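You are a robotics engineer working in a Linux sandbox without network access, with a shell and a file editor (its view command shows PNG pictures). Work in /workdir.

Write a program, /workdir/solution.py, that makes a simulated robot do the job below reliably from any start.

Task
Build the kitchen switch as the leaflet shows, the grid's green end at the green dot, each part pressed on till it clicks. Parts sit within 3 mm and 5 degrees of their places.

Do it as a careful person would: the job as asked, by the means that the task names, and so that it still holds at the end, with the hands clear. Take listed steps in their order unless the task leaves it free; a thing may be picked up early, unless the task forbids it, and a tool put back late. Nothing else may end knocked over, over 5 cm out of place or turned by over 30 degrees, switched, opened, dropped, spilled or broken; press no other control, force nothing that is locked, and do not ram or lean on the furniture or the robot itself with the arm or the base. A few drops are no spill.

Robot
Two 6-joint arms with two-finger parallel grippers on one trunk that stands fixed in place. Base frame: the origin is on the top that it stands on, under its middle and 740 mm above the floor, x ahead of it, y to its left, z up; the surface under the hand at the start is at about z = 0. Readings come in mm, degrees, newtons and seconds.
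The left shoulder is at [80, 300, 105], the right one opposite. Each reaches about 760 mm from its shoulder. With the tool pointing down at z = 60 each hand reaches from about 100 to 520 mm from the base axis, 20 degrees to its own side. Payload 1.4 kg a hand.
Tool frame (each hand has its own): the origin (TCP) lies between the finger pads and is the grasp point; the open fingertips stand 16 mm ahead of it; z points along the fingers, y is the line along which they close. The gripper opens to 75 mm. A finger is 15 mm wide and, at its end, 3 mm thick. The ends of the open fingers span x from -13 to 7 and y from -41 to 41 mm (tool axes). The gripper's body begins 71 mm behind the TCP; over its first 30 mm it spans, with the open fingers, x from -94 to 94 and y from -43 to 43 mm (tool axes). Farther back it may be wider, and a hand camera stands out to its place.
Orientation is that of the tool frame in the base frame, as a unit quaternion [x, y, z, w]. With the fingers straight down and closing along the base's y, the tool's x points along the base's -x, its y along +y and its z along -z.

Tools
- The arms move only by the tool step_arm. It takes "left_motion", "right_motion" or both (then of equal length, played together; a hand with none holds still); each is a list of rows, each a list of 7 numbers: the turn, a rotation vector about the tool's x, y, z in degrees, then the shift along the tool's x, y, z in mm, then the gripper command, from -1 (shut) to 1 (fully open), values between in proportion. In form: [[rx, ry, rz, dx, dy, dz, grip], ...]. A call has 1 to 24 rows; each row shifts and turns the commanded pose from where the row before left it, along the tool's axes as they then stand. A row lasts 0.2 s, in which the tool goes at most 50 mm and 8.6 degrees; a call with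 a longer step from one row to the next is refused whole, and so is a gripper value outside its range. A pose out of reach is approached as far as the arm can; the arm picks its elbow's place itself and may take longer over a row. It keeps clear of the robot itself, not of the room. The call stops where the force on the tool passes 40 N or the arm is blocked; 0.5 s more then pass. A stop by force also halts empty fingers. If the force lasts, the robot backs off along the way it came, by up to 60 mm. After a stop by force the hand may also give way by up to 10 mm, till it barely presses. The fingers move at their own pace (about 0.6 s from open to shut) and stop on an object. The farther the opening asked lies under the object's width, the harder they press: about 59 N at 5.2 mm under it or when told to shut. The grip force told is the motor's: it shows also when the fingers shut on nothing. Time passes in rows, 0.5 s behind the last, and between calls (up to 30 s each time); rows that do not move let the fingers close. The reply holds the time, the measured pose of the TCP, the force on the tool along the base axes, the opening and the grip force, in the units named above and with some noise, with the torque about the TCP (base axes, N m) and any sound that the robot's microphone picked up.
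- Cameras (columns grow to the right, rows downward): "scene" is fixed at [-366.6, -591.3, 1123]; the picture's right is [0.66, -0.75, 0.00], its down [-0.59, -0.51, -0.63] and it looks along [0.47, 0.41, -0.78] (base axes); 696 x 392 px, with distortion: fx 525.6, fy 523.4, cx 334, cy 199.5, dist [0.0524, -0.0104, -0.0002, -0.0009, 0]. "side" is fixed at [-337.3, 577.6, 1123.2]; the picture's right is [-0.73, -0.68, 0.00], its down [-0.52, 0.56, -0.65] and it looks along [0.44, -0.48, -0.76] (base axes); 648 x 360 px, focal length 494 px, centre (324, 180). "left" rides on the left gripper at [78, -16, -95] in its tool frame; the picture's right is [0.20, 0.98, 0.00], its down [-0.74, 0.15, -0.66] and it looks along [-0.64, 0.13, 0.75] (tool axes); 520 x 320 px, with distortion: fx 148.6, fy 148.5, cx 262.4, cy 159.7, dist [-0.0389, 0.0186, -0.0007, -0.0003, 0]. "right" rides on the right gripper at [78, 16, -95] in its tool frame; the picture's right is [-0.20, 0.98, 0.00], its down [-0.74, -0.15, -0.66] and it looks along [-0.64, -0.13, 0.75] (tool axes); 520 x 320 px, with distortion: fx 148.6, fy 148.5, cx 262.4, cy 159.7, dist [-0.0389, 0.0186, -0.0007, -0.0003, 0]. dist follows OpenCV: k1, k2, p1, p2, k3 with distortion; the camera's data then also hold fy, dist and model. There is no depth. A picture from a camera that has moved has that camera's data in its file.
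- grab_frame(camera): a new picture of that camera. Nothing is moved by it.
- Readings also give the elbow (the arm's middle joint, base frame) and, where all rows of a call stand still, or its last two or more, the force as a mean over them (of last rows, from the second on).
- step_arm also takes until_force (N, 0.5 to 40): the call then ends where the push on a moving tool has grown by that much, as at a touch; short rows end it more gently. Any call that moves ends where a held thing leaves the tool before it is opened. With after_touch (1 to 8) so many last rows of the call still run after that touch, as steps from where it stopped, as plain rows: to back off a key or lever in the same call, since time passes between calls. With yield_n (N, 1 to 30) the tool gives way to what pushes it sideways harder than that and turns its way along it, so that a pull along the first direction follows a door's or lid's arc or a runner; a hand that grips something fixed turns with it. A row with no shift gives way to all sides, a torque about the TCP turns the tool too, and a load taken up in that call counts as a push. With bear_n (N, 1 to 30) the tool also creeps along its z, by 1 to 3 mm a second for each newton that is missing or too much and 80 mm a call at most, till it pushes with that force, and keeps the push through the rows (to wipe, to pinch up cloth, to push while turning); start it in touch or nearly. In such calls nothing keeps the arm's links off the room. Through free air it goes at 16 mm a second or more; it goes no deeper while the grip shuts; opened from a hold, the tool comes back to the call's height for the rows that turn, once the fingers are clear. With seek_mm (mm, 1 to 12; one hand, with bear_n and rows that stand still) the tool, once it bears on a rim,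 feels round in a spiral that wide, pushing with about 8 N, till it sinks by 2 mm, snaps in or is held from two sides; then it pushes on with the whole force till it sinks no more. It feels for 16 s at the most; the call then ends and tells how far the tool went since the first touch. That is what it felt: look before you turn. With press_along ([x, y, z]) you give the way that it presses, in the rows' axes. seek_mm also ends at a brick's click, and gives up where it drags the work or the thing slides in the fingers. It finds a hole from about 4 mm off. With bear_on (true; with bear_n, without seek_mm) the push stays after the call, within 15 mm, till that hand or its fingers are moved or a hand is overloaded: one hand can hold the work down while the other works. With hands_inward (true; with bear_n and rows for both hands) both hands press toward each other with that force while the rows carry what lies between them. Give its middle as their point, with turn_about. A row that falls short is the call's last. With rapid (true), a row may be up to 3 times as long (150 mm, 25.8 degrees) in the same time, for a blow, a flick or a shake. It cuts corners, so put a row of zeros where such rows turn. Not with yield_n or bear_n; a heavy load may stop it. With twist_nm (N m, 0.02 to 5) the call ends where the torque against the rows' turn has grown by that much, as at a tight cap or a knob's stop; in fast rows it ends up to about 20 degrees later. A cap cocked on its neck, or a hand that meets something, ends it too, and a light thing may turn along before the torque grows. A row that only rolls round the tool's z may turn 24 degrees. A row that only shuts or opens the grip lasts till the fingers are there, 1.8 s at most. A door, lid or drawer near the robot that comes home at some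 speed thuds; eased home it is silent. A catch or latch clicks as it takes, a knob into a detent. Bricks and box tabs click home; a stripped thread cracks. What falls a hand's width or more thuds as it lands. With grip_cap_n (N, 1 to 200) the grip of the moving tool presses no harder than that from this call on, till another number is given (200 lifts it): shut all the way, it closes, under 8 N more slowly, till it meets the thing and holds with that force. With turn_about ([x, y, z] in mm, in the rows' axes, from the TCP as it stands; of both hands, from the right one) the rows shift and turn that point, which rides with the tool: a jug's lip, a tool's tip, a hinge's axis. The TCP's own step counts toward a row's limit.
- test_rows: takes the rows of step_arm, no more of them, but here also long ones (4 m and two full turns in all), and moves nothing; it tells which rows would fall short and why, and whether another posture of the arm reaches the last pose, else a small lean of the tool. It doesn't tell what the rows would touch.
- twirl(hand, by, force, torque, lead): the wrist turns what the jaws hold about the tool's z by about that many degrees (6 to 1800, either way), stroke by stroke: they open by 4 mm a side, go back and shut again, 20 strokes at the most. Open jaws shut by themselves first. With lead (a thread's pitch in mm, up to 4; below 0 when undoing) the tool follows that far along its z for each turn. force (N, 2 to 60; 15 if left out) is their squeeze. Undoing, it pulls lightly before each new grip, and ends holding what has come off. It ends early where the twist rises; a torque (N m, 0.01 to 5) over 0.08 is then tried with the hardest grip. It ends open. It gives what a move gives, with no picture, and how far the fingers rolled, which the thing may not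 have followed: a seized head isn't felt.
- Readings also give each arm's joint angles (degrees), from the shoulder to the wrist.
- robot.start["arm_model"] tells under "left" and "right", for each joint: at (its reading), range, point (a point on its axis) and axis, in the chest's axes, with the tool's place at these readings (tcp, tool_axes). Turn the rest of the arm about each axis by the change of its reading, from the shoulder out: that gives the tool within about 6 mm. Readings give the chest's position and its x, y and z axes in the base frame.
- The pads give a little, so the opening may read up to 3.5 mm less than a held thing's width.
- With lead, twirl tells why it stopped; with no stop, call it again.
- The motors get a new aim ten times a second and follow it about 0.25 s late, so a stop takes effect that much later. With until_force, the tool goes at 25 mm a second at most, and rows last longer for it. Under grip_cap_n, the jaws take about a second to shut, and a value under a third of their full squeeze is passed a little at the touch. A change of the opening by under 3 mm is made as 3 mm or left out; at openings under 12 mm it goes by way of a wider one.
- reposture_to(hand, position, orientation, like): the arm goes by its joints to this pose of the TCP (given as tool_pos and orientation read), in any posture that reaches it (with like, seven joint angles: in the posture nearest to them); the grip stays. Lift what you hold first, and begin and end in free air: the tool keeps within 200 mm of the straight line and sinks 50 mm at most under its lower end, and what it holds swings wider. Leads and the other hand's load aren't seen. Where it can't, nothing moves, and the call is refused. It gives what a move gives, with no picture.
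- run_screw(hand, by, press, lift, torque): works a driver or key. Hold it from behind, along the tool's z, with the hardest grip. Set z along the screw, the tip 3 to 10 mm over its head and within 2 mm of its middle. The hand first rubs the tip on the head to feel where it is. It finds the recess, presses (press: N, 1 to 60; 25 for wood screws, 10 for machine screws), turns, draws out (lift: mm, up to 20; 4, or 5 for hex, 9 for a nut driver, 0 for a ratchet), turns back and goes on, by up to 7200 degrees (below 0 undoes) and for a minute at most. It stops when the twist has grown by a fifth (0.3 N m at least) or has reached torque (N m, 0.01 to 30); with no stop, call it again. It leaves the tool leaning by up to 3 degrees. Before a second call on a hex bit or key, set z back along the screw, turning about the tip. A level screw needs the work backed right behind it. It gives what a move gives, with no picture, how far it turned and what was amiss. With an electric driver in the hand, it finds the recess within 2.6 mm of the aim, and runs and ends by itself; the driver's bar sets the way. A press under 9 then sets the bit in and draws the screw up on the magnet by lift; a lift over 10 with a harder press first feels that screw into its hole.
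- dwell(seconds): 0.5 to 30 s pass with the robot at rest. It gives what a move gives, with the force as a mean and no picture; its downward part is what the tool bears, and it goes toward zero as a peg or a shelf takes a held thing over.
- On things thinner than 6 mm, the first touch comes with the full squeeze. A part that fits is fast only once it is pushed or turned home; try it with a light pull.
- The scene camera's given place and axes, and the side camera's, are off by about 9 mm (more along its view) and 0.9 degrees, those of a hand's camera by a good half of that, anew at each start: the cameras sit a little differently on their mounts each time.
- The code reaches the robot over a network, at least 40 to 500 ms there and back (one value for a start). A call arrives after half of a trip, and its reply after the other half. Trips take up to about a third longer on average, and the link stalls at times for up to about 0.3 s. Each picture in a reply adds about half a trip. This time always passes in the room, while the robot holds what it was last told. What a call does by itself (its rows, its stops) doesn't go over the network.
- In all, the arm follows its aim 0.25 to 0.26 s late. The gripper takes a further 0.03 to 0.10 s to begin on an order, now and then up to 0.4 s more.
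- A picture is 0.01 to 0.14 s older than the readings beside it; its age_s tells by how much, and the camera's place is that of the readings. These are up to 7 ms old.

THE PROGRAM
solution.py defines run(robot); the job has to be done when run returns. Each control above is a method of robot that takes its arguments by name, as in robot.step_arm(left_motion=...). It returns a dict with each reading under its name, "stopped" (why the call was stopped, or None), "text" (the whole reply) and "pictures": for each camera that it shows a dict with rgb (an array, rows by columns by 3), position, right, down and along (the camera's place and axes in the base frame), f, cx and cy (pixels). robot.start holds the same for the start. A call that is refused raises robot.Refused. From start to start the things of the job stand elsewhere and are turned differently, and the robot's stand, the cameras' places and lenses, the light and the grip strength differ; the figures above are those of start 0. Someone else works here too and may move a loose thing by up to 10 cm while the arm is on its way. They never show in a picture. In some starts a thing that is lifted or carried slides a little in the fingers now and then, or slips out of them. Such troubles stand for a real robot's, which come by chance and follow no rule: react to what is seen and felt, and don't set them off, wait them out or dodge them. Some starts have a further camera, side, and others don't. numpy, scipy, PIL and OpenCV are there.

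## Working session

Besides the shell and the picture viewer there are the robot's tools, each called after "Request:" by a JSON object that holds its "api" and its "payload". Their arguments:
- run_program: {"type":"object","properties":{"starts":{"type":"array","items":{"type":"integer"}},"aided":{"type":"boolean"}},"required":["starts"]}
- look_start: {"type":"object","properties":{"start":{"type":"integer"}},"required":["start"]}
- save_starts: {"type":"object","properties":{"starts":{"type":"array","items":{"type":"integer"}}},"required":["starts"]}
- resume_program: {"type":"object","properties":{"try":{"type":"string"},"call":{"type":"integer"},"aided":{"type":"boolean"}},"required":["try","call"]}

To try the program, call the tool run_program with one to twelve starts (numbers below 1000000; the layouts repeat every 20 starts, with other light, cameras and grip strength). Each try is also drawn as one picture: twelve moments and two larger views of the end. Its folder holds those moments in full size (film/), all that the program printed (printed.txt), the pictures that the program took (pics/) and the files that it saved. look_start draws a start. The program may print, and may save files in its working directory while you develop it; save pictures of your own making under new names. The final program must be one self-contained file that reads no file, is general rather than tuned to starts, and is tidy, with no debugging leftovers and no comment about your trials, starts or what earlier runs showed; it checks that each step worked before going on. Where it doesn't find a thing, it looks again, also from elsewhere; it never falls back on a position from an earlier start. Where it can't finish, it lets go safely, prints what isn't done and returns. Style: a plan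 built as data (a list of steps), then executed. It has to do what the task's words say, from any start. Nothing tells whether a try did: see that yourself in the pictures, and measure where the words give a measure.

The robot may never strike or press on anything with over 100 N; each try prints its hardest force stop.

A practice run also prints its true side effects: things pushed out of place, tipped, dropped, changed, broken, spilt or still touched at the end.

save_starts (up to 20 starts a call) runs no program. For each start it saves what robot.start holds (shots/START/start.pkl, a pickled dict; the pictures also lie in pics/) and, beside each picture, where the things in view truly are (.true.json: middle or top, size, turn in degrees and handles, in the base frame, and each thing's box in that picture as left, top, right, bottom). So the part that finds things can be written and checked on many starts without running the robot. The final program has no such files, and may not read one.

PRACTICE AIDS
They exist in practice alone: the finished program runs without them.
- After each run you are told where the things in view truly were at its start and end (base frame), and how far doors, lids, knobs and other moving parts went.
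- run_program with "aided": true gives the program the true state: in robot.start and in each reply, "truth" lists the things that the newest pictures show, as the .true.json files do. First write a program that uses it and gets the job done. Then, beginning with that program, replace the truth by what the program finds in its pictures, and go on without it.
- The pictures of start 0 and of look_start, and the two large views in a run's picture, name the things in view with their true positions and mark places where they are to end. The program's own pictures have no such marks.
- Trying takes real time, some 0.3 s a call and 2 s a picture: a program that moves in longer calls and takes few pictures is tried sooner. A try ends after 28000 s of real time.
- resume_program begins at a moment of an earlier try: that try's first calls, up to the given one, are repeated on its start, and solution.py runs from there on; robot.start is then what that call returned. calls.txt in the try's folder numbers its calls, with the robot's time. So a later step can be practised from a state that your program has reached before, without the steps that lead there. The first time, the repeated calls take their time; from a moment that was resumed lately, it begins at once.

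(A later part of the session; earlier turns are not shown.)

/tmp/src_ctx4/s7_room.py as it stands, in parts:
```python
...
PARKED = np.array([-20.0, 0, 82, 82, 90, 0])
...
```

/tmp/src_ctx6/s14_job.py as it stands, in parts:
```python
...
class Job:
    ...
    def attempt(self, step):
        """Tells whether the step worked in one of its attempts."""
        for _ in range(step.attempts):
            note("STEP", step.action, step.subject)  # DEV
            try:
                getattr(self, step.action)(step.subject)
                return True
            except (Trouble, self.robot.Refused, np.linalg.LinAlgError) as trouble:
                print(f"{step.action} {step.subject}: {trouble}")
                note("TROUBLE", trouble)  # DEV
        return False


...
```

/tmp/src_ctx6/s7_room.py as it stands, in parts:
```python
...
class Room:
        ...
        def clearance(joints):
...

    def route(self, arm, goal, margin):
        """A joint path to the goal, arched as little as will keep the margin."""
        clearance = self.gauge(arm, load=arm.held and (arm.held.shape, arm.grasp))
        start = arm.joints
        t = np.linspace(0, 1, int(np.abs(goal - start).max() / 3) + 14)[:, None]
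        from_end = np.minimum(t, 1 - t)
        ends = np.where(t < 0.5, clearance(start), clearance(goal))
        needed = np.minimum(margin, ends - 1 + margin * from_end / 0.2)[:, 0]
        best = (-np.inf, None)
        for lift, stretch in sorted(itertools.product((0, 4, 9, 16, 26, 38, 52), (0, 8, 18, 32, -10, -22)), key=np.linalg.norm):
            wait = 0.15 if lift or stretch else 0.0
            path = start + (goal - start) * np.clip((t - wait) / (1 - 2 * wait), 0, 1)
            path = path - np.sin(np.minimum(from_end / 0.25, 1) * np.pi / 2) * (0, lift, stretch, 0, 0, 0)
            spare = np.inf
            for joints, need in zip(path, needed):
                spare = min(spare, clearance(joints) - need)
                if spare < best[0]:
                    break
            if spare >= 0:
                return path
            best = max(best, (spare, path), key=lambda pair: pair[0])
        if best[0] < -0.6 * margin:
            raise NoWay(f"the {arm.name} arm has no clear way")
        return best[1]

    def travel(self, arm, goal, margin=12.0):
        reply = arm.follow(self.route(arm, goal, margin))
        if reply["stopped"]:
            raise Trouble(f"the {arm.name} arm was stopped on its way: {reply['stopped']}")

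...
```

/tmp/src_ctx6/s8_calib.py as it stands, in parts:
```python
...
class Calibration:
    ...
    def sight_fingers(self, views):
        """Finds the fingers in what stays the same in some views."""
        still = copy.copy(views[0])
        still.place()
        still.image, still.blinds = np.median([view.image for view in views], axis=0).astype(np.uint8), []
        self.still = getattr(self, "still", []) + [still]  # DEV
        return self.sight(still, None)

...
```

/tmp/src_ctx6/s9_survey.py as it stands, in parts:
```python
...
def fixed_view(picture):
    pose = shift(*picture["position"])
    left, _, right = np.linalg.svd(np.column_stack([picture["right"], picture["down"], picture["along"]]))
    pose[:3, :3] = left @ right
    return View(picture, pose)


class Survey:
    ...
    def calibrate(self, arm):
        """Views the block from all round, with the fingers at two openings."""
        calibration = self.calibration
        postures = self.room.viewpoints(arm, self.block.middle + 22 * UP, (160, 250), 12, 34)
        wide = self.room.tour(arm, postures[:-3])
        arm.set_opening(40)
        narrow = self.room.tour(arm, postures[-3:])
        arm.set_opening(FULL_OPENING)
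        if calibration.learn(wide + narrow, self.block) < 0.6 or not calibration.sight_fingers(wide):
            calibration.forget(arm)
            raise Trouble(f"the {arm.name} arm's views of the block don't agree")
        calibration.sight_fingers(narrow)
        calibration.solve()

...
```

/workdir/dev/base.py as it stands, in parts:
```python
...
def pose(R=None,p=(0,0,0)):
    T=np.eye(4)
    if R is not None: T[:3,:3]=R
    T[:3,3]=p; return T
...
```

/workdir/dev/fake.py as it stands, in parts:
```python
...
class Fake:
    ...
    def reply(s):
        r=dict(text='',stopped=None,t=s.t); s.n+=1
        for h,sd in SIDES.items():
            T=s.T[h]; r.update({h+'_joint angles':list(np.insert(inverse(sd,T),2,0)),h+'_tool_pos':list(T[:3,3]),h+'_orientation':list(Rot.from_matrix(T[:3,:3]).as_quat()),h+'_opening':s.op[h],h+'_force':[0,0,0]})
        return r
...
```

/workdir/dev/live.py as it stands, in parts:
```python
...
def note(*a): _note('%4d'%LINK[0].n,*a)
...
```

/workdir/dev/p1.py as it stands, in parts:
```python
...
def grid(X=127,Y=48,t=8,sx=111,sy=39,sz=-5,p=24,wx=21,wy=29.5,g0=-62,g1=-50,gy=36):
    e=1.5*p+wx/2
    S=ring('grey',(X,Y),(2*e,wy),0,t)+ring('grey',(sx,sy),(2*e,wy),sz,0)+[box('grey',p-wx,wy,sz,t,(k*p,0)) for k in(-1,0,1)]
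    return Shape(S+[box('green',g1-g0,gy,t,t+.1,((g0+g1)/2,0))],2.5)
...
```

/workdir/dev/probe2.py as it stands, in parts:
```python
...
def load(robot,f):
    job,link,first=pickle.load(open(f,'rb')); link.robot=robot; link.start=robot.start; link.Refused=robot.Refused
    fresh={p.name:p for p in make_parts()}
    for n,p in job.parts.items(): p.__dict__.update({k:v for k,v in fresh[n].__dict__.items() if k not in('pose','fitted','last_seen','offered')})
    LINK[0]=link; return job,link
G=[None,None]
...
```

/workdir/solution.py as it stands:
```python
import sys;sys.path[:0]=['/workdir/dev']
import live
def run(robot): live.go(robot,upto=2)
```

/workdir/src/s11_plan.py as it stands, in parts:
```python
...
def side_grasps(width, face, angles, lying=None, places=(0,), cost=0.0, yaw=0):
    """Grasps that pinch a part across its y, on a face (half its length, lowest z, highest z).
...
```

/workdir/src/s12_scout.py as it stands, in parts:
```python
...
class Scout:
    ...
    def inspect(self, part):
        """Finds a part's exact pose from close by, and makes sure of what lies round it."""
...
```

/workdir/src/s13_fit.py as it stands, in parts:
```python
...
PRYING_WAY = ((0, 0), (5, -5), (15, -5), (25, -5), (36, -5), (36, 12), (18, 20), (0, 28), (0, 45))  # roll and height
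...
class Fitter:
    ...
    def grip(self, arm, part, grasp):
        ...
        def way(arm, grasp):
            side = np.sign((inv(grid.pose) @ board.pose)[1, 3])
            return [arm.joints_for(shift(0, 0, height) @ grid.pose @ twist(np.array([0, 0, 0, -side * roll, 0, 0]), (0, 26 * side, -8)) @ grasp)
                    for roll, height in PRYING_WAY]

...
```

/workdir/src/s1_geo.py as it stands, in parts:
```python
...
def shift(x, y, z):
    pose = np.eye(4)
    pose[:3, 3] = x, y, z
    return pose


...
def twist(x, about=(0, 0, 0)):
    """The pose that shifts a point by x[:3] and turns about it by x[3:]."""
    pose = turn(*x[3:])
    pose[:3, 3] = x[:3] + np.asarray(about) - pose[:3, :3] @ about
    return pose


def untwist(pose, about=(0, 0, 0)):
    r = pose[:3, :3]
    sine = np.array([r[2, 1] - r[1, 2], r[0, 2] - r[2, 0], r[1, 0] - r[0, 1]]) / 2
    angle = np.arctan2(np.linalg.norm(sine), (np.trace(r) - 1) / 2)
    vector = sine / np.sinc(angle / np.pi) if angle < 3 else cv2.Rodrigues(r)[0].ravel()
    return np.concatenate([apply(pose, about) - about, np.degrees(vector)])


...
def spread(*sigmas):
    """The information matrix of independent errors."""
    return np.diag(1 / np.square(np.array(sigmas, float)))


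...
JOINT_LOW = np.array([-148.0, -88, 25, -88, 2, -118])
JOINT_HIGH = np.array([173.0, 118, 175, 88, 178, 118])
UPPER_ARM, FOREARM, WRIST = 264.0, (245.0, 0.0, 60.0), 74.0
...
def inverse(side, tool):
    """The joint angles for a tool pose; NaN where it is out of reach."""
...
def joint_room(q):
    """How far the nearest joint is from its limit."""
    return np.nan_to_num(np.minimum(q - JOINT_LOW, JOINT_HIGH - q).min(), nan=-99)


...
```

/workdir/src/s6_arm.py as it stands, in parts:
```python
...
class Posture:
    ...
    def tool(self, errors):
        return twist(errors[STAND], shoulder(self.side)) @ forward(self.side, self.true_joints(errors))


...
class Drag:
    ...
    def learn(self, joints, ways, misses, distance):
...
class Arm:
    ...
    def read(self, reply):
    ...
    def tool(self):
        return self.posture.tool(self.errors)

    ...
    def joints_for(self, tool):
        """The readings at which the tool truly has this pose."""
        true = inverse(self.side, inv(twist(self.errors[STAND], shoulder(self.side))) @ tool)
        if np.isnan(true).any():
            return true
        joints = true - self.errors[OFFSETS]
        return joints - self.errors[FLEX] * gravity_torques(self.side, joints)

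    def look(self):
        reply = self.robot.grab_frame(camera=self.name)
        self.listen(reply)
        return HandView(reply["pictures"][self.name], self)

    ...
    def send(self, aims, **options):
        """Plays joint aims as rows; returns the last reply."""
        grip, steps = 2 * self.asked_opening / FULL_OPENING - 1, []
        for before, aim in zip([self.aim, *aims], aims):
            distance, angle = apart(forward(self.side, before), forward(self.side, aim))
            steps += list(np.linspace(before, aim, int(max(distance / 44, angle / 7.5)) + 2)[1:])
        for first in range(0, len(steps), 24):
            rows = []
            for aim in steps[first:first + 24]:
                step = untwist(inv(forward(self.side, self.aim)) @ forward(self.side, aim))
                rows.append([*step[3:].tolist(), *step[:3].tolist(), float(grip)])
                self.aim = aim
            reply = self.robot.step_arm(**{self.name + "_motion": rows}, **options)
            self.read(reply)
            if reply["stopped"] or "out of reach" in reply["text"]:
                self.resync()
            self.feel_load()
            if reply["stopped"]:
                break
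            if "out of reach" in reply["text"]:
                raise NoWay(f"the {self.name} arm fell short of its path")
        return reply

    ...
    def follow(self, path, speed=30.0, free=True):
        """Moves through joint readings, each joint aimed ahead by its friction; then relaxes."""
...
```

```bash
cd /workdir; dev/n 024 13 100 240 "push|descend|recognised"; grep "base" runs/024_start13/notes.txt | sed -n '7p;14p'; grep "base" runs/024_start1/notes.txt | sed -n '7p;14p'
```

```text
 126 board 0.40013440834930936
 126 leaflet 0.7295454031521027
 126 WORLD [-0.09 0.56 -0.45] (([-0.03, 0.25, 0.53, 0.33, 0. , -0.]), ([0.08, -0.17, -0.9 , 0.07, 0.59, -1.27])) (([0.04, -0.24, 0.82, -0.1 , 
 126 STEP fit grid
 136 refind board 0.25 [-0.56 0.13 0.37 0.14 0.13 0.]
 136 HOME? grid 0.34 310.6 -25.9 68.0 False 0
 136 pry left 5.943884419366366
 140 spot 0.34 0.90 [-0.02 0.6 -0.16 1.51 0.35 -0.12]
 142 land 2 0.98
 145 spot 0.34 0.90 [0.17 0.84 -0.99 2.03 0.09 -0.06]
 145 miss [-0.26 -0.56 0.29]
 146 opening 47.1 48.1
 147 MOVED switch cover plate [265.0, 348.0, 16.0] [287.0, 348.0, 16.0] -13.0 -13.0
 147 MOVED switch frame board [346.0, 330.0, 9.0] [378.0, 329.0, 9.0] -96.0 -97.0
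 147 >> stopped in row 19 (left hand): the held thing left the tool; the commanded pose is now the measured one
 148 TROUBLE the grid slipped out of the fingers
 148 STEP fit grid
 165 refind board 0.32 [-2.15 32.99 0.05 0.03 0.29 -0.63]
 175 refind board 0.29 [-0.15 -0.44 0.15 -0.14 0.14 0.04]
 175 gone cover 0.0
 193 HOME? grid 0.47 324.8 -25.5 67.2 False 0
 193 pry left 9.39983594334301
 197 spot 0.35 0.92 [-0.38 0.92 -0.91 2.97 -0.08 0.06]
 198 land 1 0.88
 201 spot 0.33 0.89 [-0.44 0.98 -0.45 0.64 0.44 0.1]
 201 miss [-0.17 -0.39 0.06]
 202 opening 47.3 48.1
 206 slip? 0.36 [-0.3 -0.1 0.37 -2.72 -0.32 -0.26]
 206 grasp 0.27 0.85 [-0.06 -0.01 0.08 -1.91 -0.53 -0.29] 47.3
 206 board stands 0.25 hangs 0.06
 206 plan 1.93 l+2(z58 o58) l+2(z0 o58) l+0(z0 o64) l+0(z40 o64)
 209 slip? 0.41 [0.12 0.13 -3.13 -0.53 -0.46 -0.33]
 209 grasp 0.27 0.86 [-0.85 -0.12 -2.06 -0.87 -0.53 -0.43] 47.3
 209 SLID
 209 land 0 1.27
 210 put down [-1.19 -1.33 1.45 0.8 -0.13 -0.12] 1.4537978477455535
 222 refind board 0.25 [1.02 -1.86 0.11 -0.17 0.01 -0.68]
 222 HOME? grid 0.38 491.3 -37.6 106.0 False 0
 222 plan 1.09 l+0(z2 o64) l+0(z40 o64)
 225 spot 0.39 1.00 [-0.01 -0.29 0.01 -0.64 -0.08 -0.14]
 226 land 1 0.46
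 231 spot 0.42 1.00 [-0.02 -0.26 -0.39 -0.16 -0.05 -0.04]
 231 miss [-0.41 -0.08 -0.46]
 232 opening 47.1 48.1
 234 slip? 0.26 [-0.49 0.52 -5.02 1.29 5.11 0.4]
 234 grasp 0.29 0.91 [-0.27 0.08 -0.1 -0.13 0.15 0.14] 47.1
 234 board stands 0.35 hangs 0.31
 234 plan 0.50 l-5(z39 o64) l+0(z40 o64)
 236 >> stopped in row 17 (left hand): the held thing left the tool; the commanded pose is now the measured one
 237 TROUBLE the grid slipped out of the fingers
 237 STEP fit grid
   9   base [-1.8  -1.55 -1.89 -0.04 -0.45] 3.4470848924258446 [-0.05 -0.23  0.2   0.7   0.05]
  18   base [ 9.5  -2.42 -3.73  0.01 -0.67] 3.117187838374491 [ 0.   -0.27  0.66  0.73 -0.97]
   9   base [-1.03 -6.06 -1.27 -0.23 -0.94] 4.564675325156919 [-0.21  0.29 -0.74  0.03  0.05]
  18   base [-12.37   1.83  -0.24  -0.01  -0.3 ] 2.9865206351362747 [-0.53  0.18 -0.18  1.75  0.69]
```

```bash
cd /workdir; for d in runs/017* runs/018* runs/019* runs/020*; do echo == $d; tail -3 $d/solution.py | cut -c1-150; cut -c1-230 $d/printed.txt | head -12; grep -E "miss|opening" $d/notes.txt; done; dev/n 024 6 190 215 "push|descend|recognised"
```

```text
== runs/017_start6
import sys;sys.path[:0]=['/workdir/dev']
import probe2
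def run(robot): probe2.go(robot,'/workdir/runs/016_start6/state_1_117.pkl')
grip 137 F [ 0.9 -0.9 -0.1] open 47.0 [('grid', [363.0, 132.0, 19.0], 0, -94.0, [12.0, 25.0]), ('frame', [313.0, 135.0, 9.0], 0, -94.0, [0.0, 17.0])]
k -1.0
lead [ 0.37  0.2   0.64 -1.25  1.19  0.15]
roll 6 139 F [ 1.1 -0.1  1.5] open 47.0 [('grid', [360.0, 133.0, 25.0], 4, -93.0, [17.0, 33.0]), ('frame', [311.0, 136.0, 13.0], 2, -93.0, [0.0, 26.0])]
lead [ 0.27  0.69  0.35 -1.08  1.14  0.09]
roll 12 141 F [ 1.5 -0.1  0.5] open 47.2 [('grid', [359.0, 133.0, 30.0], 6, -93.0, [21.0, 39.0]), ('frame', [310.0, 136.0, 16.0], 4, -93.0, [0.0, 32.0])]
lead [ 0.07 -0.33  0.32 -0.38  0.39 -0.17]
roll 20 143 F [ 0.6 -0.5 -0.1] open 47.5 [('grid', [359.0, 133.0, 30.0], 9, -93.0, [20.0, 40.0]), ('frame', [310.0, 136.0, 15.0], 3, -93.0, [0.0, 29.0])]
lead [-0.02 -0.59 -0.28  0.29  0.52 -0.3 ]
roll 30 145 F [ 0.7  0.8 -2.8] open 47.5 [('grid', [354.0, 133.0, 29.0], 19, -94.0, [15.0, 42.0]), ('frame', [307.0, 136.0, 11.0], 1, -94.0, [0.0, 21.0])]
up 147 F [ 0.7 -0.3 -3.7] open 47.5 [('grid', [351.0, 136.0, 37.0], 18, -93.0, [22.0, 51.0]), ('frame', [303.0, 139.0, 17.0], 4, -94.0, [0.0, 35.0])]
up 150 F [ 0.2 -0.1  0.2] open 47.5 [('grid', [361.0, 132.0, 46.0], 11, -93.0, [35.0, 58.0]), ('frame', [300.0, 138.0, 9.0], 0, -94.0, [0.0, 17.0])]
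 135    miss [ 0.08 -1.34  0.04]
== runs/018_start6
import sys;sys.path[:0]=['/workdir/dev']
import probe2
def run(robot): probe2.go(robot,'/workdir/runs/016_start6/state_1_117.pkl')
grip F [-0.6  1.3  0.9] op 47.2 inhand 0.50 [ 0.3 -0.3  0.3 -0.3  0.1 -0.2] [([363.0, 132.0, 19.0], 0, [12.0, 25.0]), ([313.0, 135.0, 9.0], 0, [0.0, 17.0])]
k -1.0 tip z [355.8 161.9  11.3]
roll 10 F [ 2.1 -0.9  7.5] op 47.2 inhand 0.52 [ 0.3 -0.3 -0.5 -1.6  0.8 -0.1] [([355.0, 134.0, 33.0], 7, [24.0, 43.0]), ([307.0, 137.0, 18.0], 5, [0.0, 36.0])]
roll 20 F [-1.4  0.8  7.6] op 47.2 inhand 0.33 [ 1.1 -0.3 -1.5 -1.   0.1  0. ] [([354.0, 133.0, 26.0], 18, [12.0, 39.0]), ([307.0, 137.0, 9.0], 0, [0.0, 17.0])]
roll 30 F [-1.9  1.3  1.5] op 47.2 inhand 0.29 [ 1.1 -0.3 -1.5 -1.7  0.6 -0.1] [([357.0, 134.0, 31.0], 29, [13.0, 49.0]), ([307.0, 136.0, 9.0], 0, [0.0, 17.0])]
roll 40 F [-1.1  0.6  0.9] op 47.2 inhand 0.34 [ 1.1 -0.3 -1.7 -1.5  0.5 -0.1] [([356.0, 133.0, 34.0], 40, [13.0, 54.0]), ([307.0, 136.0, 9.0], 0, [0.0, 17.0])]
up F [ 0.1  0.2 -1. ] op 47.2 inhand 0.33 [ 1.1 -0.2 -1.5 -1.8  0.4 -0. ] [([351.0, 134.0, 42.0], 38, [21.0, 62.0]), ([307.0, 136.0, 9.0], 0, [0.0, 17.0])]
up F [ 0.6 -0.2 -0.5] op 47.2 inhand 0.41 [ 0.6 -0.3 -1.  -1.6  0.4 -0.2] [([363.0, 130.0, 43.0], 2, [36.0, 51.0]), ([307.0, 136.0, 9.0], 0, [0.0, 17.0])]
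 133    miss [-0.1 -1.4 -0.5]
== runs/019_start1
    except Trouble as t: print(t)
    g=arm.joints_for(part.pose@grasp.pose)
    print(g,untwist(inv(part.pose@grasp.pose)@arm.tool_at(g)),arm.drag.leads(g,0),arm.drag.leads(g,1),arm.errors)
the fingers didn't get round the knob
[  7.53 -12.85 139.56  56.5   89.96 -57.86] [ 0.02  0.04  0.01 -0.01  0.    0.  ] [-0.5  -0.05  0.08 -0.39 -0.1  -0.35] [0.05 0.66 1.04 0.35 0.92 0.41] [ 1.06  0.43 -1.16 -2.28 -0.2  -2.88  0.    0.03  0.08  0.45  0.85 -0.   -0.02
 -0.56  0.  ]
 769    miss [-0.35 -1.57  4.85]
 773    miss [-0.74 -0.54  3.59]
 777    miss [-0.85 -0.36  3.62]
== runs/020_start1
        r=arm.send([arm.aimed(t,SHOULDER)]*3)
        print(h,'tip',apply(arm.tool,FINGERTIPS),'dq',arm.joints-t,'F',arm.force,r['right_wrist_torque'],'gap %.1f'%job.room.gauge(arm,obstacles=[])(a
    cv2.imwrite('p.png',robot.grab_frame(camera='scene')['pictures']['scene']['rgb'][...,::-1])
[  9.64  -9.34 137.75  55.83  94.84 -41.  ] [  9.41 -28.61 137.66  55.6   94.65 -40.95]
40 tip [ 254.92 -307.65   60.37] dq [ 0.02  0.01 -0.08  0.12  0.05  0.06] F [-1.3 -0.1 -0.6] [-0.04, 0.01, -0.01] gap 35.0
30 tip [ 251.61 -308.71   48.91] dq [ 0.01  0.01 -0.26  0.31  0.17  0.04] F [-0.9  1.   0.1] [-0.02, 0.01, -0.01] gap 35.0
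20 tip [ 247.43 -309.49   38.09] dq [ 0.08 -0.1  -0.47  0.58  0.25  0.13] F [-0.7  0.6  0.8] [-0.02, 0.01, 0.0] gap 33.7
12 tip [ 243.62 -310.45   29.52] dq [ 0.08 -0.21 -0.58  0.74  0.3   0.1 ] F [-0.5 -0.5  1.5] [0.0, 0.0, -0.04] gap 26.0
8 tip [ 241.11 -310.67   24.87] dq [ 0.11 -0.12 -0.64  0.86  0.26  0.16] F [-0.4  0.9  1. ] [-0.01, -0.01, 0.0] gap 21.7
5 tip [ 239.84 -310.99   21.66] dq [ 0.13 -0.15 -0.67  0.81  0.3   0.18] F [-0.8  0.  -0.1] [-0.06, 0.02, -0.02] gap 18.6
3 tip [ 238.83 -311.43   19.74] dq [ 0.13 -0.29 -0.64  0.8   0.37  0.18] F [0.3 0.2 0.8] [-0.02, 0.05, -0.02] gap 16.8
0 tip [ 237.49 -311.49   15.84] dq [ 0.18 -0.06 -0.69  0.66  0.35  0.17] F [-0.2 -0.4  1. ] [-0.02, 0.03, 0.0] gap 13.1
-3 tip [ 235.36 -311.9    12.51] dq [ 0.23  0.   -0.71  0.74  0.41  0.22] F [-0.5  0.5  0.5] [0.01, -0.01, 0.0] gap 10.0
 192 spot 0.52 0.95 [-0.27 0.14 0.47 -0.6 0.23 0.02]
 192 miss [0.21 0.44 -0.47]
 193 opening 47.2 48.1
 194 MOVED switch cover plate [303.0, 221.0, 16.0] [295.0, 224.0, 16.0] 94.0 93.0
 194 MOVED switch frame board [346.0, 134.0, 9.0] [338.0, 137.0, 9.0] -93.0 -93.0
 197 slip? 0.48 [0.49 0.34 -0.24 -2.42 -0.18 -0.47]
 197 grasp 0.46 0.93 [0.33 0.36 -0.08 -1.94 -0.23 -0.44] 47.2
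 197 board stands 0.43 hangs 0.02
 197 plan 2.24 l+2(z57 o58) l-1(z0 o58) l+0(z0 o64) l+0(z40 o64)
 200 slip? 0.34 [0.71 0.31 -0.56 -2.18 -0.32 -0.51]
 200 grasp 0.36 0.93 [0.45 0.33 -0.25 -1.66 -0.4 -0.45] 47.2
 200 land 0 0.71
 201 put down [0.21 -0.42 1.24 -0.08 -0.31 0.18] 1.2380375675502897
 214 refind board 0.21 [-2.5 -3.64 0.04 0.28 -0.13 -0.13]
 214 HOME? grid 0.34 490.0 -39.7 120.4 False 0
 214 plan 1.32 l+0(z0 o64) l+0(z40 o64)
```

```bash
cd /workdir; cat > dev/probe3.py <<'E'
import sys;sys.path[:0]=['/workdir/dev']
from probe2 import *
def go(robot,f,deep=-6.7,down=-5,steps=(0,4,8,12,16,20,24,28,32,36),pivot=(26,-8),speed=7,pre=0):
    job,link=load(robot,f); fit=job.fitter; grid=job.parts['grid']; NOW[0]='grid'
    job.scout.inspect(grid); board=job.scout.frame_board; arm=job.room.arms[0]
    side=np.sign((inv(grid.pose)@board.pose)[1,3])
    def at(grasp,roll,h): return arm.joints_for(shift(0,0,h)@grid.pose@twist(np.array([0,0,0,-side*roll,0,0]),(0,pivot[0]*side,pivot[1]))@grasp)
    grasp=max(side_grasps(48.1,(9,deep,8),(0,)),key=lambda g:min(joint_room(at(g.pose,r,0)) for r in (0,36))-g.cost)
    fit.grip(arm,grid,grasp); g=inv(arm.grasp); arm.held=None; G[0]=G[1]=arm.grasp
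    def say(tag,r):
        v=arm.look(); f=Fit(GRID,v.tool@G[1],[v],spread(3,1,4,10,5,2),NEAR,slack=RIGID); G[1]=inv(v.tool)@f.pose
        print(tag,'F',arm.force,'T',r['left_wrist_torque'],'op',arm.opening,r['left_finger_force'],'tool',untwist(inv(grid.pose@g)@arm.tool)[[2,3]],'in',untwist(inv(G[0])@G[1])[[2,3]],*[(link.truth[n]['centre'],link.truth[n]['tilt']) for n in('switch grid','switch frame board')])
    for a in steps:
        r=arm.follow([at(g,a,down)],speed,free=False); say('roll %d'%a,r)
        if r['stopped']: break
    else:
        r=arm.follow([at(g,a,12),at(g,18,20),at(g,0,28)],speed,free=False); say('up',r)
E
cat > solution.py <<'E'
import sys;sys.path[:0]=['/workdir/dev']
import probe3
def run(robot): probe3.go(robot,'/workdir/runs/024_start6/state_1_135.pkl')
E
sed -n '133,137p' runs/024_start6/calls.txt | cut -c1-150; for s in 6 13; do grep -E "SLID|left the tool" runs/016_start$s/notes.txt | head -5; done;  grep -E "SLID|left the tool" runs/024_start6/notes.txt
```

```text
133 346.6 s grab_frame
134 355.9 s step_arm
135 358.3 s step_arm
136 393.6 s step_arm
137 394.0 s grab_frame
 143    >> stopped in row 11 (left hand): the held thing left the tool; the commanded pose is now the measured one
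 155    >> stopped in row 20 (left hand): the held thing left the tool; the commanded pose is now the measured one
```

Request:
{"api": "resume_program", "payload": {"try": "024_start6", "call": 135, "aided": true}}

```text
start 6: the program ran to its end; ended at 453 s after 41 calls; force stops 0; side effects: grid frame is still touched; picture: runs/025_start6/film.png
truly, at the start (base frame, mm): switch mounting block middle [249.0, -115.0, 23.0], turned -30.0 degrees; switch grid middle [364.0, 132.0, 19.0], turned -94.0 degrees; dimmer module middle [341.0, -484.0, 19.0], turned -104.0 degrees; black switch module middle [299.0, -399.0, 20.0], turned 134.0 degrees; red switch module middle [373.0, -295.0, 20.0], turned 110.0 degrees; fuse module middle [412.0, -486.0, 17.0], turned -78.0 degrees; switch cover plate middle [279.0, 222.0, 16.0], turned 92.0 degrees; fuse carrier middle [420.0, -405.0, 16.0], turned 101.0 degrees; dimmer knob middle [225.0, -257.0, 10.0], turned -178.0 degrees; switch module board middle [319.0, -377.0, 13.0], turned -89.0 degrees; switch leaflet middle [583.0, -222.0, 133.0], turned -93.0 degrees; switch frame board middle [314.0, 135.0, 9.0], turned -94.0 degrees
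truly, at the end (base frame, mm): switch mounting block middle [249.0, -115.0, 23.0], turned -30.0 degrees; switch grid middle [364.0, 132.0, 47.0], turned -94.0 degrees; dimmer module middle [341.0, -484.0, 19.0], turned -104.0 degrees; black switch module middle [299.0, -399.0, 20.0], turned 134.0 degrees; red switch module middle [373.0, -295.0, 20.0], turned 110.0 degrees; fuse module middle [412.0, -486.0, 17.0], turned -78.0 degrees; switch cover plate middle [277.0, 223.0, 16.0], turned 91.0 degrees; fuse carrier middle [420.0, -405.0, 16.0], turned 101.0 degrees; dimmer knob middle [225.0, -257.0, 10.0], turned -178.0 degrees; switch frame board middle [312.0, 136.0, 9.0], turned -94.0 degrees; switch module board middle [319.0, -377.0, 13.0], turned -89.0 degrees; switch leaflet middle [583.0, -222.0, 133.0], turned -93.0 degrees
roll 0 F [-1.4  0.1  0.9] T [0.07, -0.03, 0.01] op 47.2 52.1 tool [ 0.3 -0.6] in [-0.1 -1.5] ([365.0, 132.0, 19.0], 0) ([315.0, 135.0, 9.0], 0)
roll 4 F [ 1.2 -0.3  0.7] T [0.16, 0.36, 0.03] op 47.2 51.6 tool [-1.9 -3.2] in [ 0.1 -1.7] ([362.0, 133.0, 21.0], 2) ([313.0, 136.0, 10.0], 1)
roll 8 F [ 0.2 -0.2  2.4] T [0.07, 0.62, 0.0] op 47.2 51.9 tool [-6.7 -7. ] in [ 0.4 -2.7] ([361.0, 133.0, 26.0], 5) ([312.0, 136.0, 13.0], 3)
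roll 12 F [ 1.3 -1.6  1.3] T [0.27, 0.5, 0.09] op 47.2 52.1 tool [ -7.7 -11.4] in [ 0.8 -3.6] ([360.0, 133.0, 27.0], 8) ([312.0, 136.0, 13.0], 2)
roll 16 F [-1.3  0.2  5.1] T [-0.16, 0.25, -0.03] op 47.2 51.9 tool [ -2.9 -15.4] in [-0.3 -2.5] ([360.0, 132.0, 23.0], 12) ([312.0, 136.0, 9.0], 0)
roll 20 F [-1.1  0.2  3.2] T [-0.17, 0.15, -0.09] op 47.2 52.1 tool [ -4.4 -19.6] in [-0.4 -3. ] ([360.0, 132.0, 25.0], 16) ([312.0, 136.0, 9.0], 0)
roll 24 F [-1.1  0.7  3.7] T [-0.07, 0.17, -0.01] op 47.2 52.1 tool [ -5.7 -23.7] in [-0.3 -2.9] ([359.0, 132.0, 27.0], 20) ([312.0, 136.0, 9.0], 0)
roll 28 F [-0.3  0.9  1.7] T [0.01, 0.09, 0.02] op 47.2 52.4 tool [ -8.1 -28.6] in [ 0.3 -3.6] ([359.0, 133.0, 30.0], 25) ([312.0, 136.0, 9.0], 0)
roll 32 F [-1.   0.3  1.6] T [-0.03, 0.03, -0.02] op 47.2 51.5 tool [ -8.7 -32.9] in [ 0.2 -3.4] ([359.0, 133.0, 31.0], 29) ([312.0, 136.0, 9.0], 0)
roll 36 F [-0.3 -0.3  0.4] T [-0.06, 0.03, 0.03] op 47.2 52.2 tool [ -9.2 -36.9] in [ 0.1 -3.5] ([357.0, 133.0, 32.0], 33) ([312.0, 136.0, 9.0], 0)
up F [-0.9  0.4 -0.8] T [0.0, -0.02, 0.0] op 47.2 51.7 tool [-27.4  -0.1] in [ 0.6 -3.6] ([364.0, 132.0, 47.0], 4) ([312.0, 136.0, 9.0], 0)
```

```bash
cd /workdir; ls runs | tail -6; cat solution.py; sed -n '/def pry/,/def check_grasp/p' src/s13_fit.py; grep -n "PRYING" src/*.py | head -4; dev/n 024 18 19 60
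```

```text
023_start6
024_start1
024_start13
024_start18
024_start6
025_start6
import sys;sys.path[:0]=['/workdir/dev']
import probe3
def run(robot): probe3.go(robot,'/workdir/runs/024_start6/state_1_135.pkl')
    def pry(self, grid):
        """Takes the grid out from between the ribs by rolling it toward the board's long side, which holds the board down."""
        def way(arm, grasp):
            side = np.sign((inv(grid.pose) @ board.pose)[1, 3])
            return [arm.joints_for(shift(0, 0, height) @ grid.pose @ twist(np.array([0, 0, 0, -side * roll, 0, 0]), (0, 26 * side, -8)) @ grasp)
                    for roll, height in PRYING_WAY]

        def ease(arm, grasp):
            path, clearance = way(arm, grasp.pose), self.room.gauge(arm, grasp.opening, self.room.obstacles([grid, board]))
            return min(*map(joint_room, path), *(3 * clearance(joints) for joints in path), 20) - grasp.cost

        board = self.scout.frame_board
        arm, grasp = max(itertools.product(self.room.arms, PRYING_GRASPS), key=lambda pair: ease(*pair))
        note("  pry", arm.name, ease(arm, grasp))  # DEV
        if ease(arm, grasp) < -8:
            raise NoWay("there is no room to pry the grid loose")
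        self.grip(arm, grid, grasp)
        arm.follow(np.clip(way(arm, inv(arm.grasp))[1:], JOINT_LOW + 1, JOINT_HIGH - 1), 7, free=False)
        self.check_lift(arm)

    def check_grasp(self, arm, view):
src/s13_fit.py:10:PRYING_GRASPS = side_grasps(48.1, (9, -6.7, 8), (0,))
src/s13_fit.py:11:PRYING_WAY = ((0, 0), (5, -5), (15, -5), (25, -5), (36, -5), (36, 12), (18, 20), (0, 28), (0, 45))  # roll and height
src/s13_fit.py:148:                    for roll, height in PRYING_WAY]
src/s13_fit.py:155:        arm, grasp = max(itertools.product(self.room.arms, PRYING_GRASPS), key=lambda pair: ease(*pair))
 19 base [2.99 -1.46 -3.99 -0.03 -0.42] 1.5733302742175326 [0.2 -0.28 0.7 1.57 -0.33]
 36 >> left hand out of reach, approached as far as the arm can: row 15 (row 15: joint 4 at its end (1 is at the shoulder); short by 28.0 mm and 4.0 degrees)
```

```bash
cd /workdir; python3 - <<'E'
def sub(f,a,b,n=1):
    s=open(f).read(); assert s.count(a)>=1,(f,a); open(f,'w').write(s.replace(a,b,n))
f='src/s13_fit.py'
sub(f,"PRYING_WAY = ((0, 0), (5, -5), (15, -5), (25, -5), (36, -5), (36, 12), (18, 20), (0, 28), (0, 45))  # roll and height",
"PRYING_ROLLS = [(roll, -5) for roll in (0, 3, 6, 9, 12, 15, 18, 22, 28, 36)]\nPRYING_LIFT = [(36, 12), (18, 20), (0, 28), (0, 45)]")
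sub(f,"        def way(arm, grasp):","        def way(arm, grasp, stages=PRYING_ROLLS + PRYING_LIFT):")
sub(f,"for roll, height in PRYING_WAY]","for roll, height in stages]")
sub(f,"""        arm.follow(np.clip(way(arm, inv(arm.grasp))[1:], JOINT_LOW + 1, JOINT_HIGH - 1), 7, free=False)
""","""        for stages in [[stage] for stage in PRYING_ROLLS] + [PRYING_LIFT]:
            arm.follow(np.clip(way(arm, inv(arm.grasp), stages), JOINT_LOW + 1, JOINT_HIGH - 1), 7, free=False)
            note("   pry", stages[0], arm.force)  # DEV
""")
sub('src/s6_arm.py',"""            if reply["stopped"] or "out of reach" in reply["text"]:
""","""            if "out of reach" in reply["text"]: note("   SHORT", np.round(steps[first:first + 24], 1).tolist(), self.joints, self.told); print(np.round(steps[first:first + 24], 1), self.joints, self.told)  # DEV
            if reply["stopped"] or "out of reach" in reply["text"]:
""")
E
cat > solution.py <<'E'
import sys;sys.path[:0]=['/workdir/dev']
import live
def run(robot): live.go(robot,upto=1)
E
python3 - <<'E'
import sys;sys.path[:0]=['/workdir/dev']
from st import *
for f in sorted(glob.glob('runs/024_start18/pics/*left.json'))[-8:]:
    d=json.load(open(f)); d['rgb']=np.zeros((320,520,3),np.uint8)
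    tool=fixed_view(d).pose@inv(MOUNTS[1]); print(f[-14:],inverse(1,tool),tool[:3,3])
E
sed -n '28,40p' runs/024_start18/calls.txt
```

```text
/000_left.json [ 0.88 25.07 76.65 78.93 89.34  0.99] [397.18 292.19 113.34]
/031_left.json [-19.99   6.87  93.96  79.39  90.26  -8.22] [301.02 395.15 139.93]
/034_left.json [11.28  4.31 97.27 78.65 89.66  5.35] [301.34 246.69 137.75]
/036_left.json [37.98 18.59 78.87 82.24 89.61 17.33] [298.82  95.44 142.5 ]
/041_left.json [27.82 12.2  90.89 75.93 56.79 12.78] [268.98  77.52 157.49]
/043_left.json [40.7  11.23 82.29 81.12 78.83 63.68] [257.63  36.51 178.43]
/046_left.json [ 63.77   6.76  93.55  75.69 109.22  77.99] [210.04  27.44 137.07]
28 59.0 s grab_frame
29 63.2 s step_arm
30 71.3 s step_arm
31 71.7 s grab_frame
32 75.3 s step_arm
33 75.5 s grab_frame
34 78.7 s step_arm
35 78.9 s grab_frame
36 83.7 s step_arm
37 84.6 s reposture_to
38 90.3 s step_arm
39 94.0 s step_arm
```

Request:
{"api": "run_program", "payload": {"starts": [18], "aided": true}}

```text
start 18: the program ran to its end; ended at 292 s after 125 calls; force stops 0; side effects: none; picture: runs/026_start18/film.png
truly, at the start (base frame, mm): switch mounting block middle [236.0, 19.0, 23.0], turned 144.0 degrees; switch grid middle [388.0, 218.0, 19.0], turned 157.0 degrees; dimmer module middle [415.0, -337.0, 19.0], turned -76.0 degrees; black switch module middle [434.0, -262.0, 20.0], turned 46.0 degrees; red switch module middle [319.0, -147.0, 20.0], turned -164.0 degrees; fuse module middle [327.0, -287.0, 20.0], turned 112.0 degrees; switch cover plate middle [243.0, 266.0, 16.0], turned -89.0 degrees; fuse carrier middle [259.0, -181.0, 16.0], turned -26.0 degrees; dimmer knob middle [439.0, -172.0, 17.0], turned 171.0 degrees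; switch frame board middle [336.0, 288.0, 9.0], turned -98.0 degrees; switch module board middle [330.0, -230.0, 13.0], turned -90.0 degrees; switch leaflet middle [576.0, 38.0, 133.0], turned -90.0 degrees
truly, at the end (base frame, mm): switch mounting block middle [236.0, 19.0, 23.0], turned 144.0 degrees; switch grid middle [388.0, 218.0, 19.0], turned 157.0 degrees; dimmer module middle [415.0, -337.0, 19.0], turned -76.0 degrees; black switch module middle [434.0, -262.0, 20.0], turned 46.0 degrees; red switch module middle [319.0, -147.0, 20.0], turned -164.0 degrees; fuse module middle [327.0, -287.0, 20.0], turned 112.0 degrees; switch cover plate middle [243.0, 266.0, 16.0], turned -89.0 degrees; fuse carrier middle [259.0, -181.0, 16.0], turned -26.0 degrees; dimmer knob middle [439.0, -172.0, 17.0], turned 171.0 degrees; switch frame board middle [336.0, 288.0, 9.0], turned -98.0 degrees; switch module board middle [330.0, -230.0, 13.0], turned -90.0 degrees
cpu 61 calls 125
```

```bash
cd /workdir; grep -h "out of reach" runs/*/notes.txt | cut -c1-200 | head; cat > solution.py <<'E'
import sys;sys.path[:0]=['/workdir/dev']
def run(robot):
    print(robot.start['text'])
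E
```

```text
 809    >> right hand out of reach, approached as far as the arm can: row 10 (row 10: the arm would meet the robot's body; short by 8.0 mm and 1.0 degrees)
 190    >> left hand out of reach, approached as far as the arm can: row 1 (row 1: joint 4 at its end (1 is at the shoulder); short by 39.0 mm and 5.0 degrees)
  36    >> left hand out of reach, approached as far as the arm can: row 15 (row 15: joint 4 at its end (1 is at the shoulder); short by 28.0 mm and 4.0 degrees)
```

Request:
{"api": "resume_program", "payload": {"try": "024_start18", "call": 36}}

```text
start 18: the program ran to its end; ended at 84 s after 0 calls; force stops 0; side effects: none; picture: runs/027_start18/film.png
truly, at the start (base frame, mm): switch mounting block middle [236.0, 19.0, 23.0], turned 144.0 degrees; switch grid middle [388.0, 218.0, 19.0], turned 157.0 degrees; dimmer module middle [415.0, -337.0, 19.0], turned -76.0 degrees; black switch module middle [434.0, -262.0, 20.0], turned 46.0 degrees; red switch module middle [319.0, -147.0, 20.0], turned -164.0 degrees; fuse module middle [327.0, -287.0, 20.0], turned 112.0 degrees; switch cover plate middle [243.0, 266.0, 16.0], turned -89.0 degrees; fuse carrier middle [259.0, -181.0, 16.0], turned -26.0 degrees; dimmer knob middle [439.0, -172.0, 17.0], turned 171.0 degrees; switch frame board middle [336.0, 288.0, 9.0], turned -98.0 degrees; switch module board middle [330.0, -230.0, 13.0], turned -90.0 degrees; switch leaflet middle [576.0, 38.0, 133.0], turned -90.0 degrees
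truly, at the end (base frame, mm): switch mounting block middle [236.0, 19.0, 23.0], turned 144.0 degrees; switch grid middle [388.0, 218.0, 19.0], turned 157.0 degrees; dimmer module middle [415.0, -337.0, 19.0], turned -76.0 degrees; black switch module middle [434.0, -262.0, 20.0], turned 46.0 degrees; red switch module middle [319.0, -147.0, 20.0], turned -164.0 degrees; fuse module middle [327.0, -287.0, 20.0], turned 112.0 degrees; switch cover plate middle [243.0, 266.0, 16.0], turned -89.0 degrees; fuse carrier middle [259.0, -181.0, 16.0], turned -26.0 degrees; dimmer knob middle [439.0, -172.0, 17.0], turned 171.0 degrees; switch module board middle [330.0, -230.0, 13.0], turned -90.0 degrees
t: 83.7
left_tool_pos: [167.8, 170.0, 484.7]
left_orientation: [-0.226, 0.755, -0.513, 0.339]
left_force: [0.0, -1.0, -2.1]
left_wrist_torque: [0.02, 0.03, -0.01]
left_opening: 75.0
left_finger_force: 0.2
left_joint angles: [-16.6, -33.2, 0.0, 63.2, 84.4, 36.1, 53.0]
left_elbow: [-59.0, 264.0, 326.1]
left hand out of reach, approached as far as the arm can: row 15 (row 15: joint 4 at its end (1 is at the shoulder); short by 28.0 mm and 4.0 degrees)
right_tool_pos: [320.6, -395.3, 216.8]
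right_orientation: [0.173, 0.976, -0.029, 0.131]
right_force: [0.5, 0.1, -0.1]
right_wrist_torque: [0.02, 0.03, 0.02]
right_opening: 75.0
right_finger_force: 0.1
right_joint angles: [-19.7, 0.1, 0.0, 82.4, 82.0, 90.7, 0.3]
right_elbow: [79.0, -307.1, 368.9]
left joints allow a turn about the tool's z of: [20.0, 0.0]
chest position: [-0.1, -0.0, 105.0]
chest axes: [[1.0, 0.0, 0.0], [0.0, 1.0, 0.0], [0.0, 0.0, 1.0]]
```

```bash
cd /workdir; python3 - <<'E'
def sub(f,a,b,n=1):
    s=open(f).read(); assert s.count(a)>=1,(f,a); open(f,'w').write(s.replace(a,b,n))
sub('src/s1_geo.py','''    """How far the nearest joint is from its limit."""
    return np.nan_to_num(np.minimum(q - JOINT_LOW, JOINT_HIGH - q).min(), nan=-99)''',
'''    """How far the nearest joint is from its limit, or the wrist from coming too near the shoulder's upright axis."""
    lift, fore, pitch = np.radians(np.cumsum(q[1:4]) - (0, 90, 90))
    out = UPPER_ARM * np.sin(lift) + FOREARM[0] * np.cos(fore) + FOREARM[2] * np.sin(fore) + WRIST * np.cos(pitch)
    return np.nan_to_num(np.r_[q - JOINT_LOW, JOINT_HIGH - q, (out - 25) / 3].min(), nan=-99)''')
f='src/s7_room.py'
sub(f,"    def route(self, arm, goal, margin):","    def route(self, arm, start, goal, margin):")
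sub(f,"        start = arm.joints\n        t = np","        t = np")
sub(f,"""            spare = np.inf
            for joints, need in zip(path, needed):
                spare = min(spare, clearance(joints) - need)
                if spare < best[0]:
                    break
            if spare >= 0:
                return path
            best = max(best, (spare, path), key=lambda pair: pair[0])
        if best[0] < -0.6 * margin:""","""            spare, detour = np.inf, 0.03 * np.hypot(lift, stretch)
            for joints, need in zip(path, needed):
                spare = min(spare, clearance(joints) - need)
                if spare - detour < best[0]:
                    break
            if spare >= 0:
                return path
            best = max(best, (spare - detour, path), key=lambda pair: pair[0])
        if best[0] < -0.6 * margin:""")
sub(f,"""        reply = arm.follow(self.route(arm, goal, margin))
""","""        try:
            path = self.route(arm, arm.joints, goal, margin)
        except NoWay:
            path = np.vstack([self.route(arm, arm.joints, PARKED, margin), self.route(arm, PARKED, goal, margin)])
        reply = arm.follow(path)
""")
sub('src/s9_survey.py',"""        if calibration.learn(wide + narrow, self.block) < 0.6 or not calibration.sight_fingers(wide):""",
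"""        if len(wide) < 5 or not narrow or calibration.learn(wide + narrow, self.block) < 0.6 or not calibration.sight_fingers(wide):""")
sub('src/s14_job.py',"""            except (Trouble, self.robot.Refused, np.linalg.LinAlgError) as trouble:
""","""            except Exception as trouble:
                if not isinstance(trouble, Trouble): import traceback; print(traceback.format_exc(limit=-3))  # DEV
""")
E
cp dev/devsol.py solution.py; python3 - <<'E'
import sys;sys.path[:0]=['/workdir/dev']
from st import *
print(joint_room(np.array([-16.6,-33.2,63.2,84.4,36.1,53])),joint_room(PARKED),joint_room(np.array([10,-30,82,82,90,0.])),joint_room(np.full(6,np.nan)))
E
```

```text
-10.54254144314748 6.0 6.0 -99.0
```

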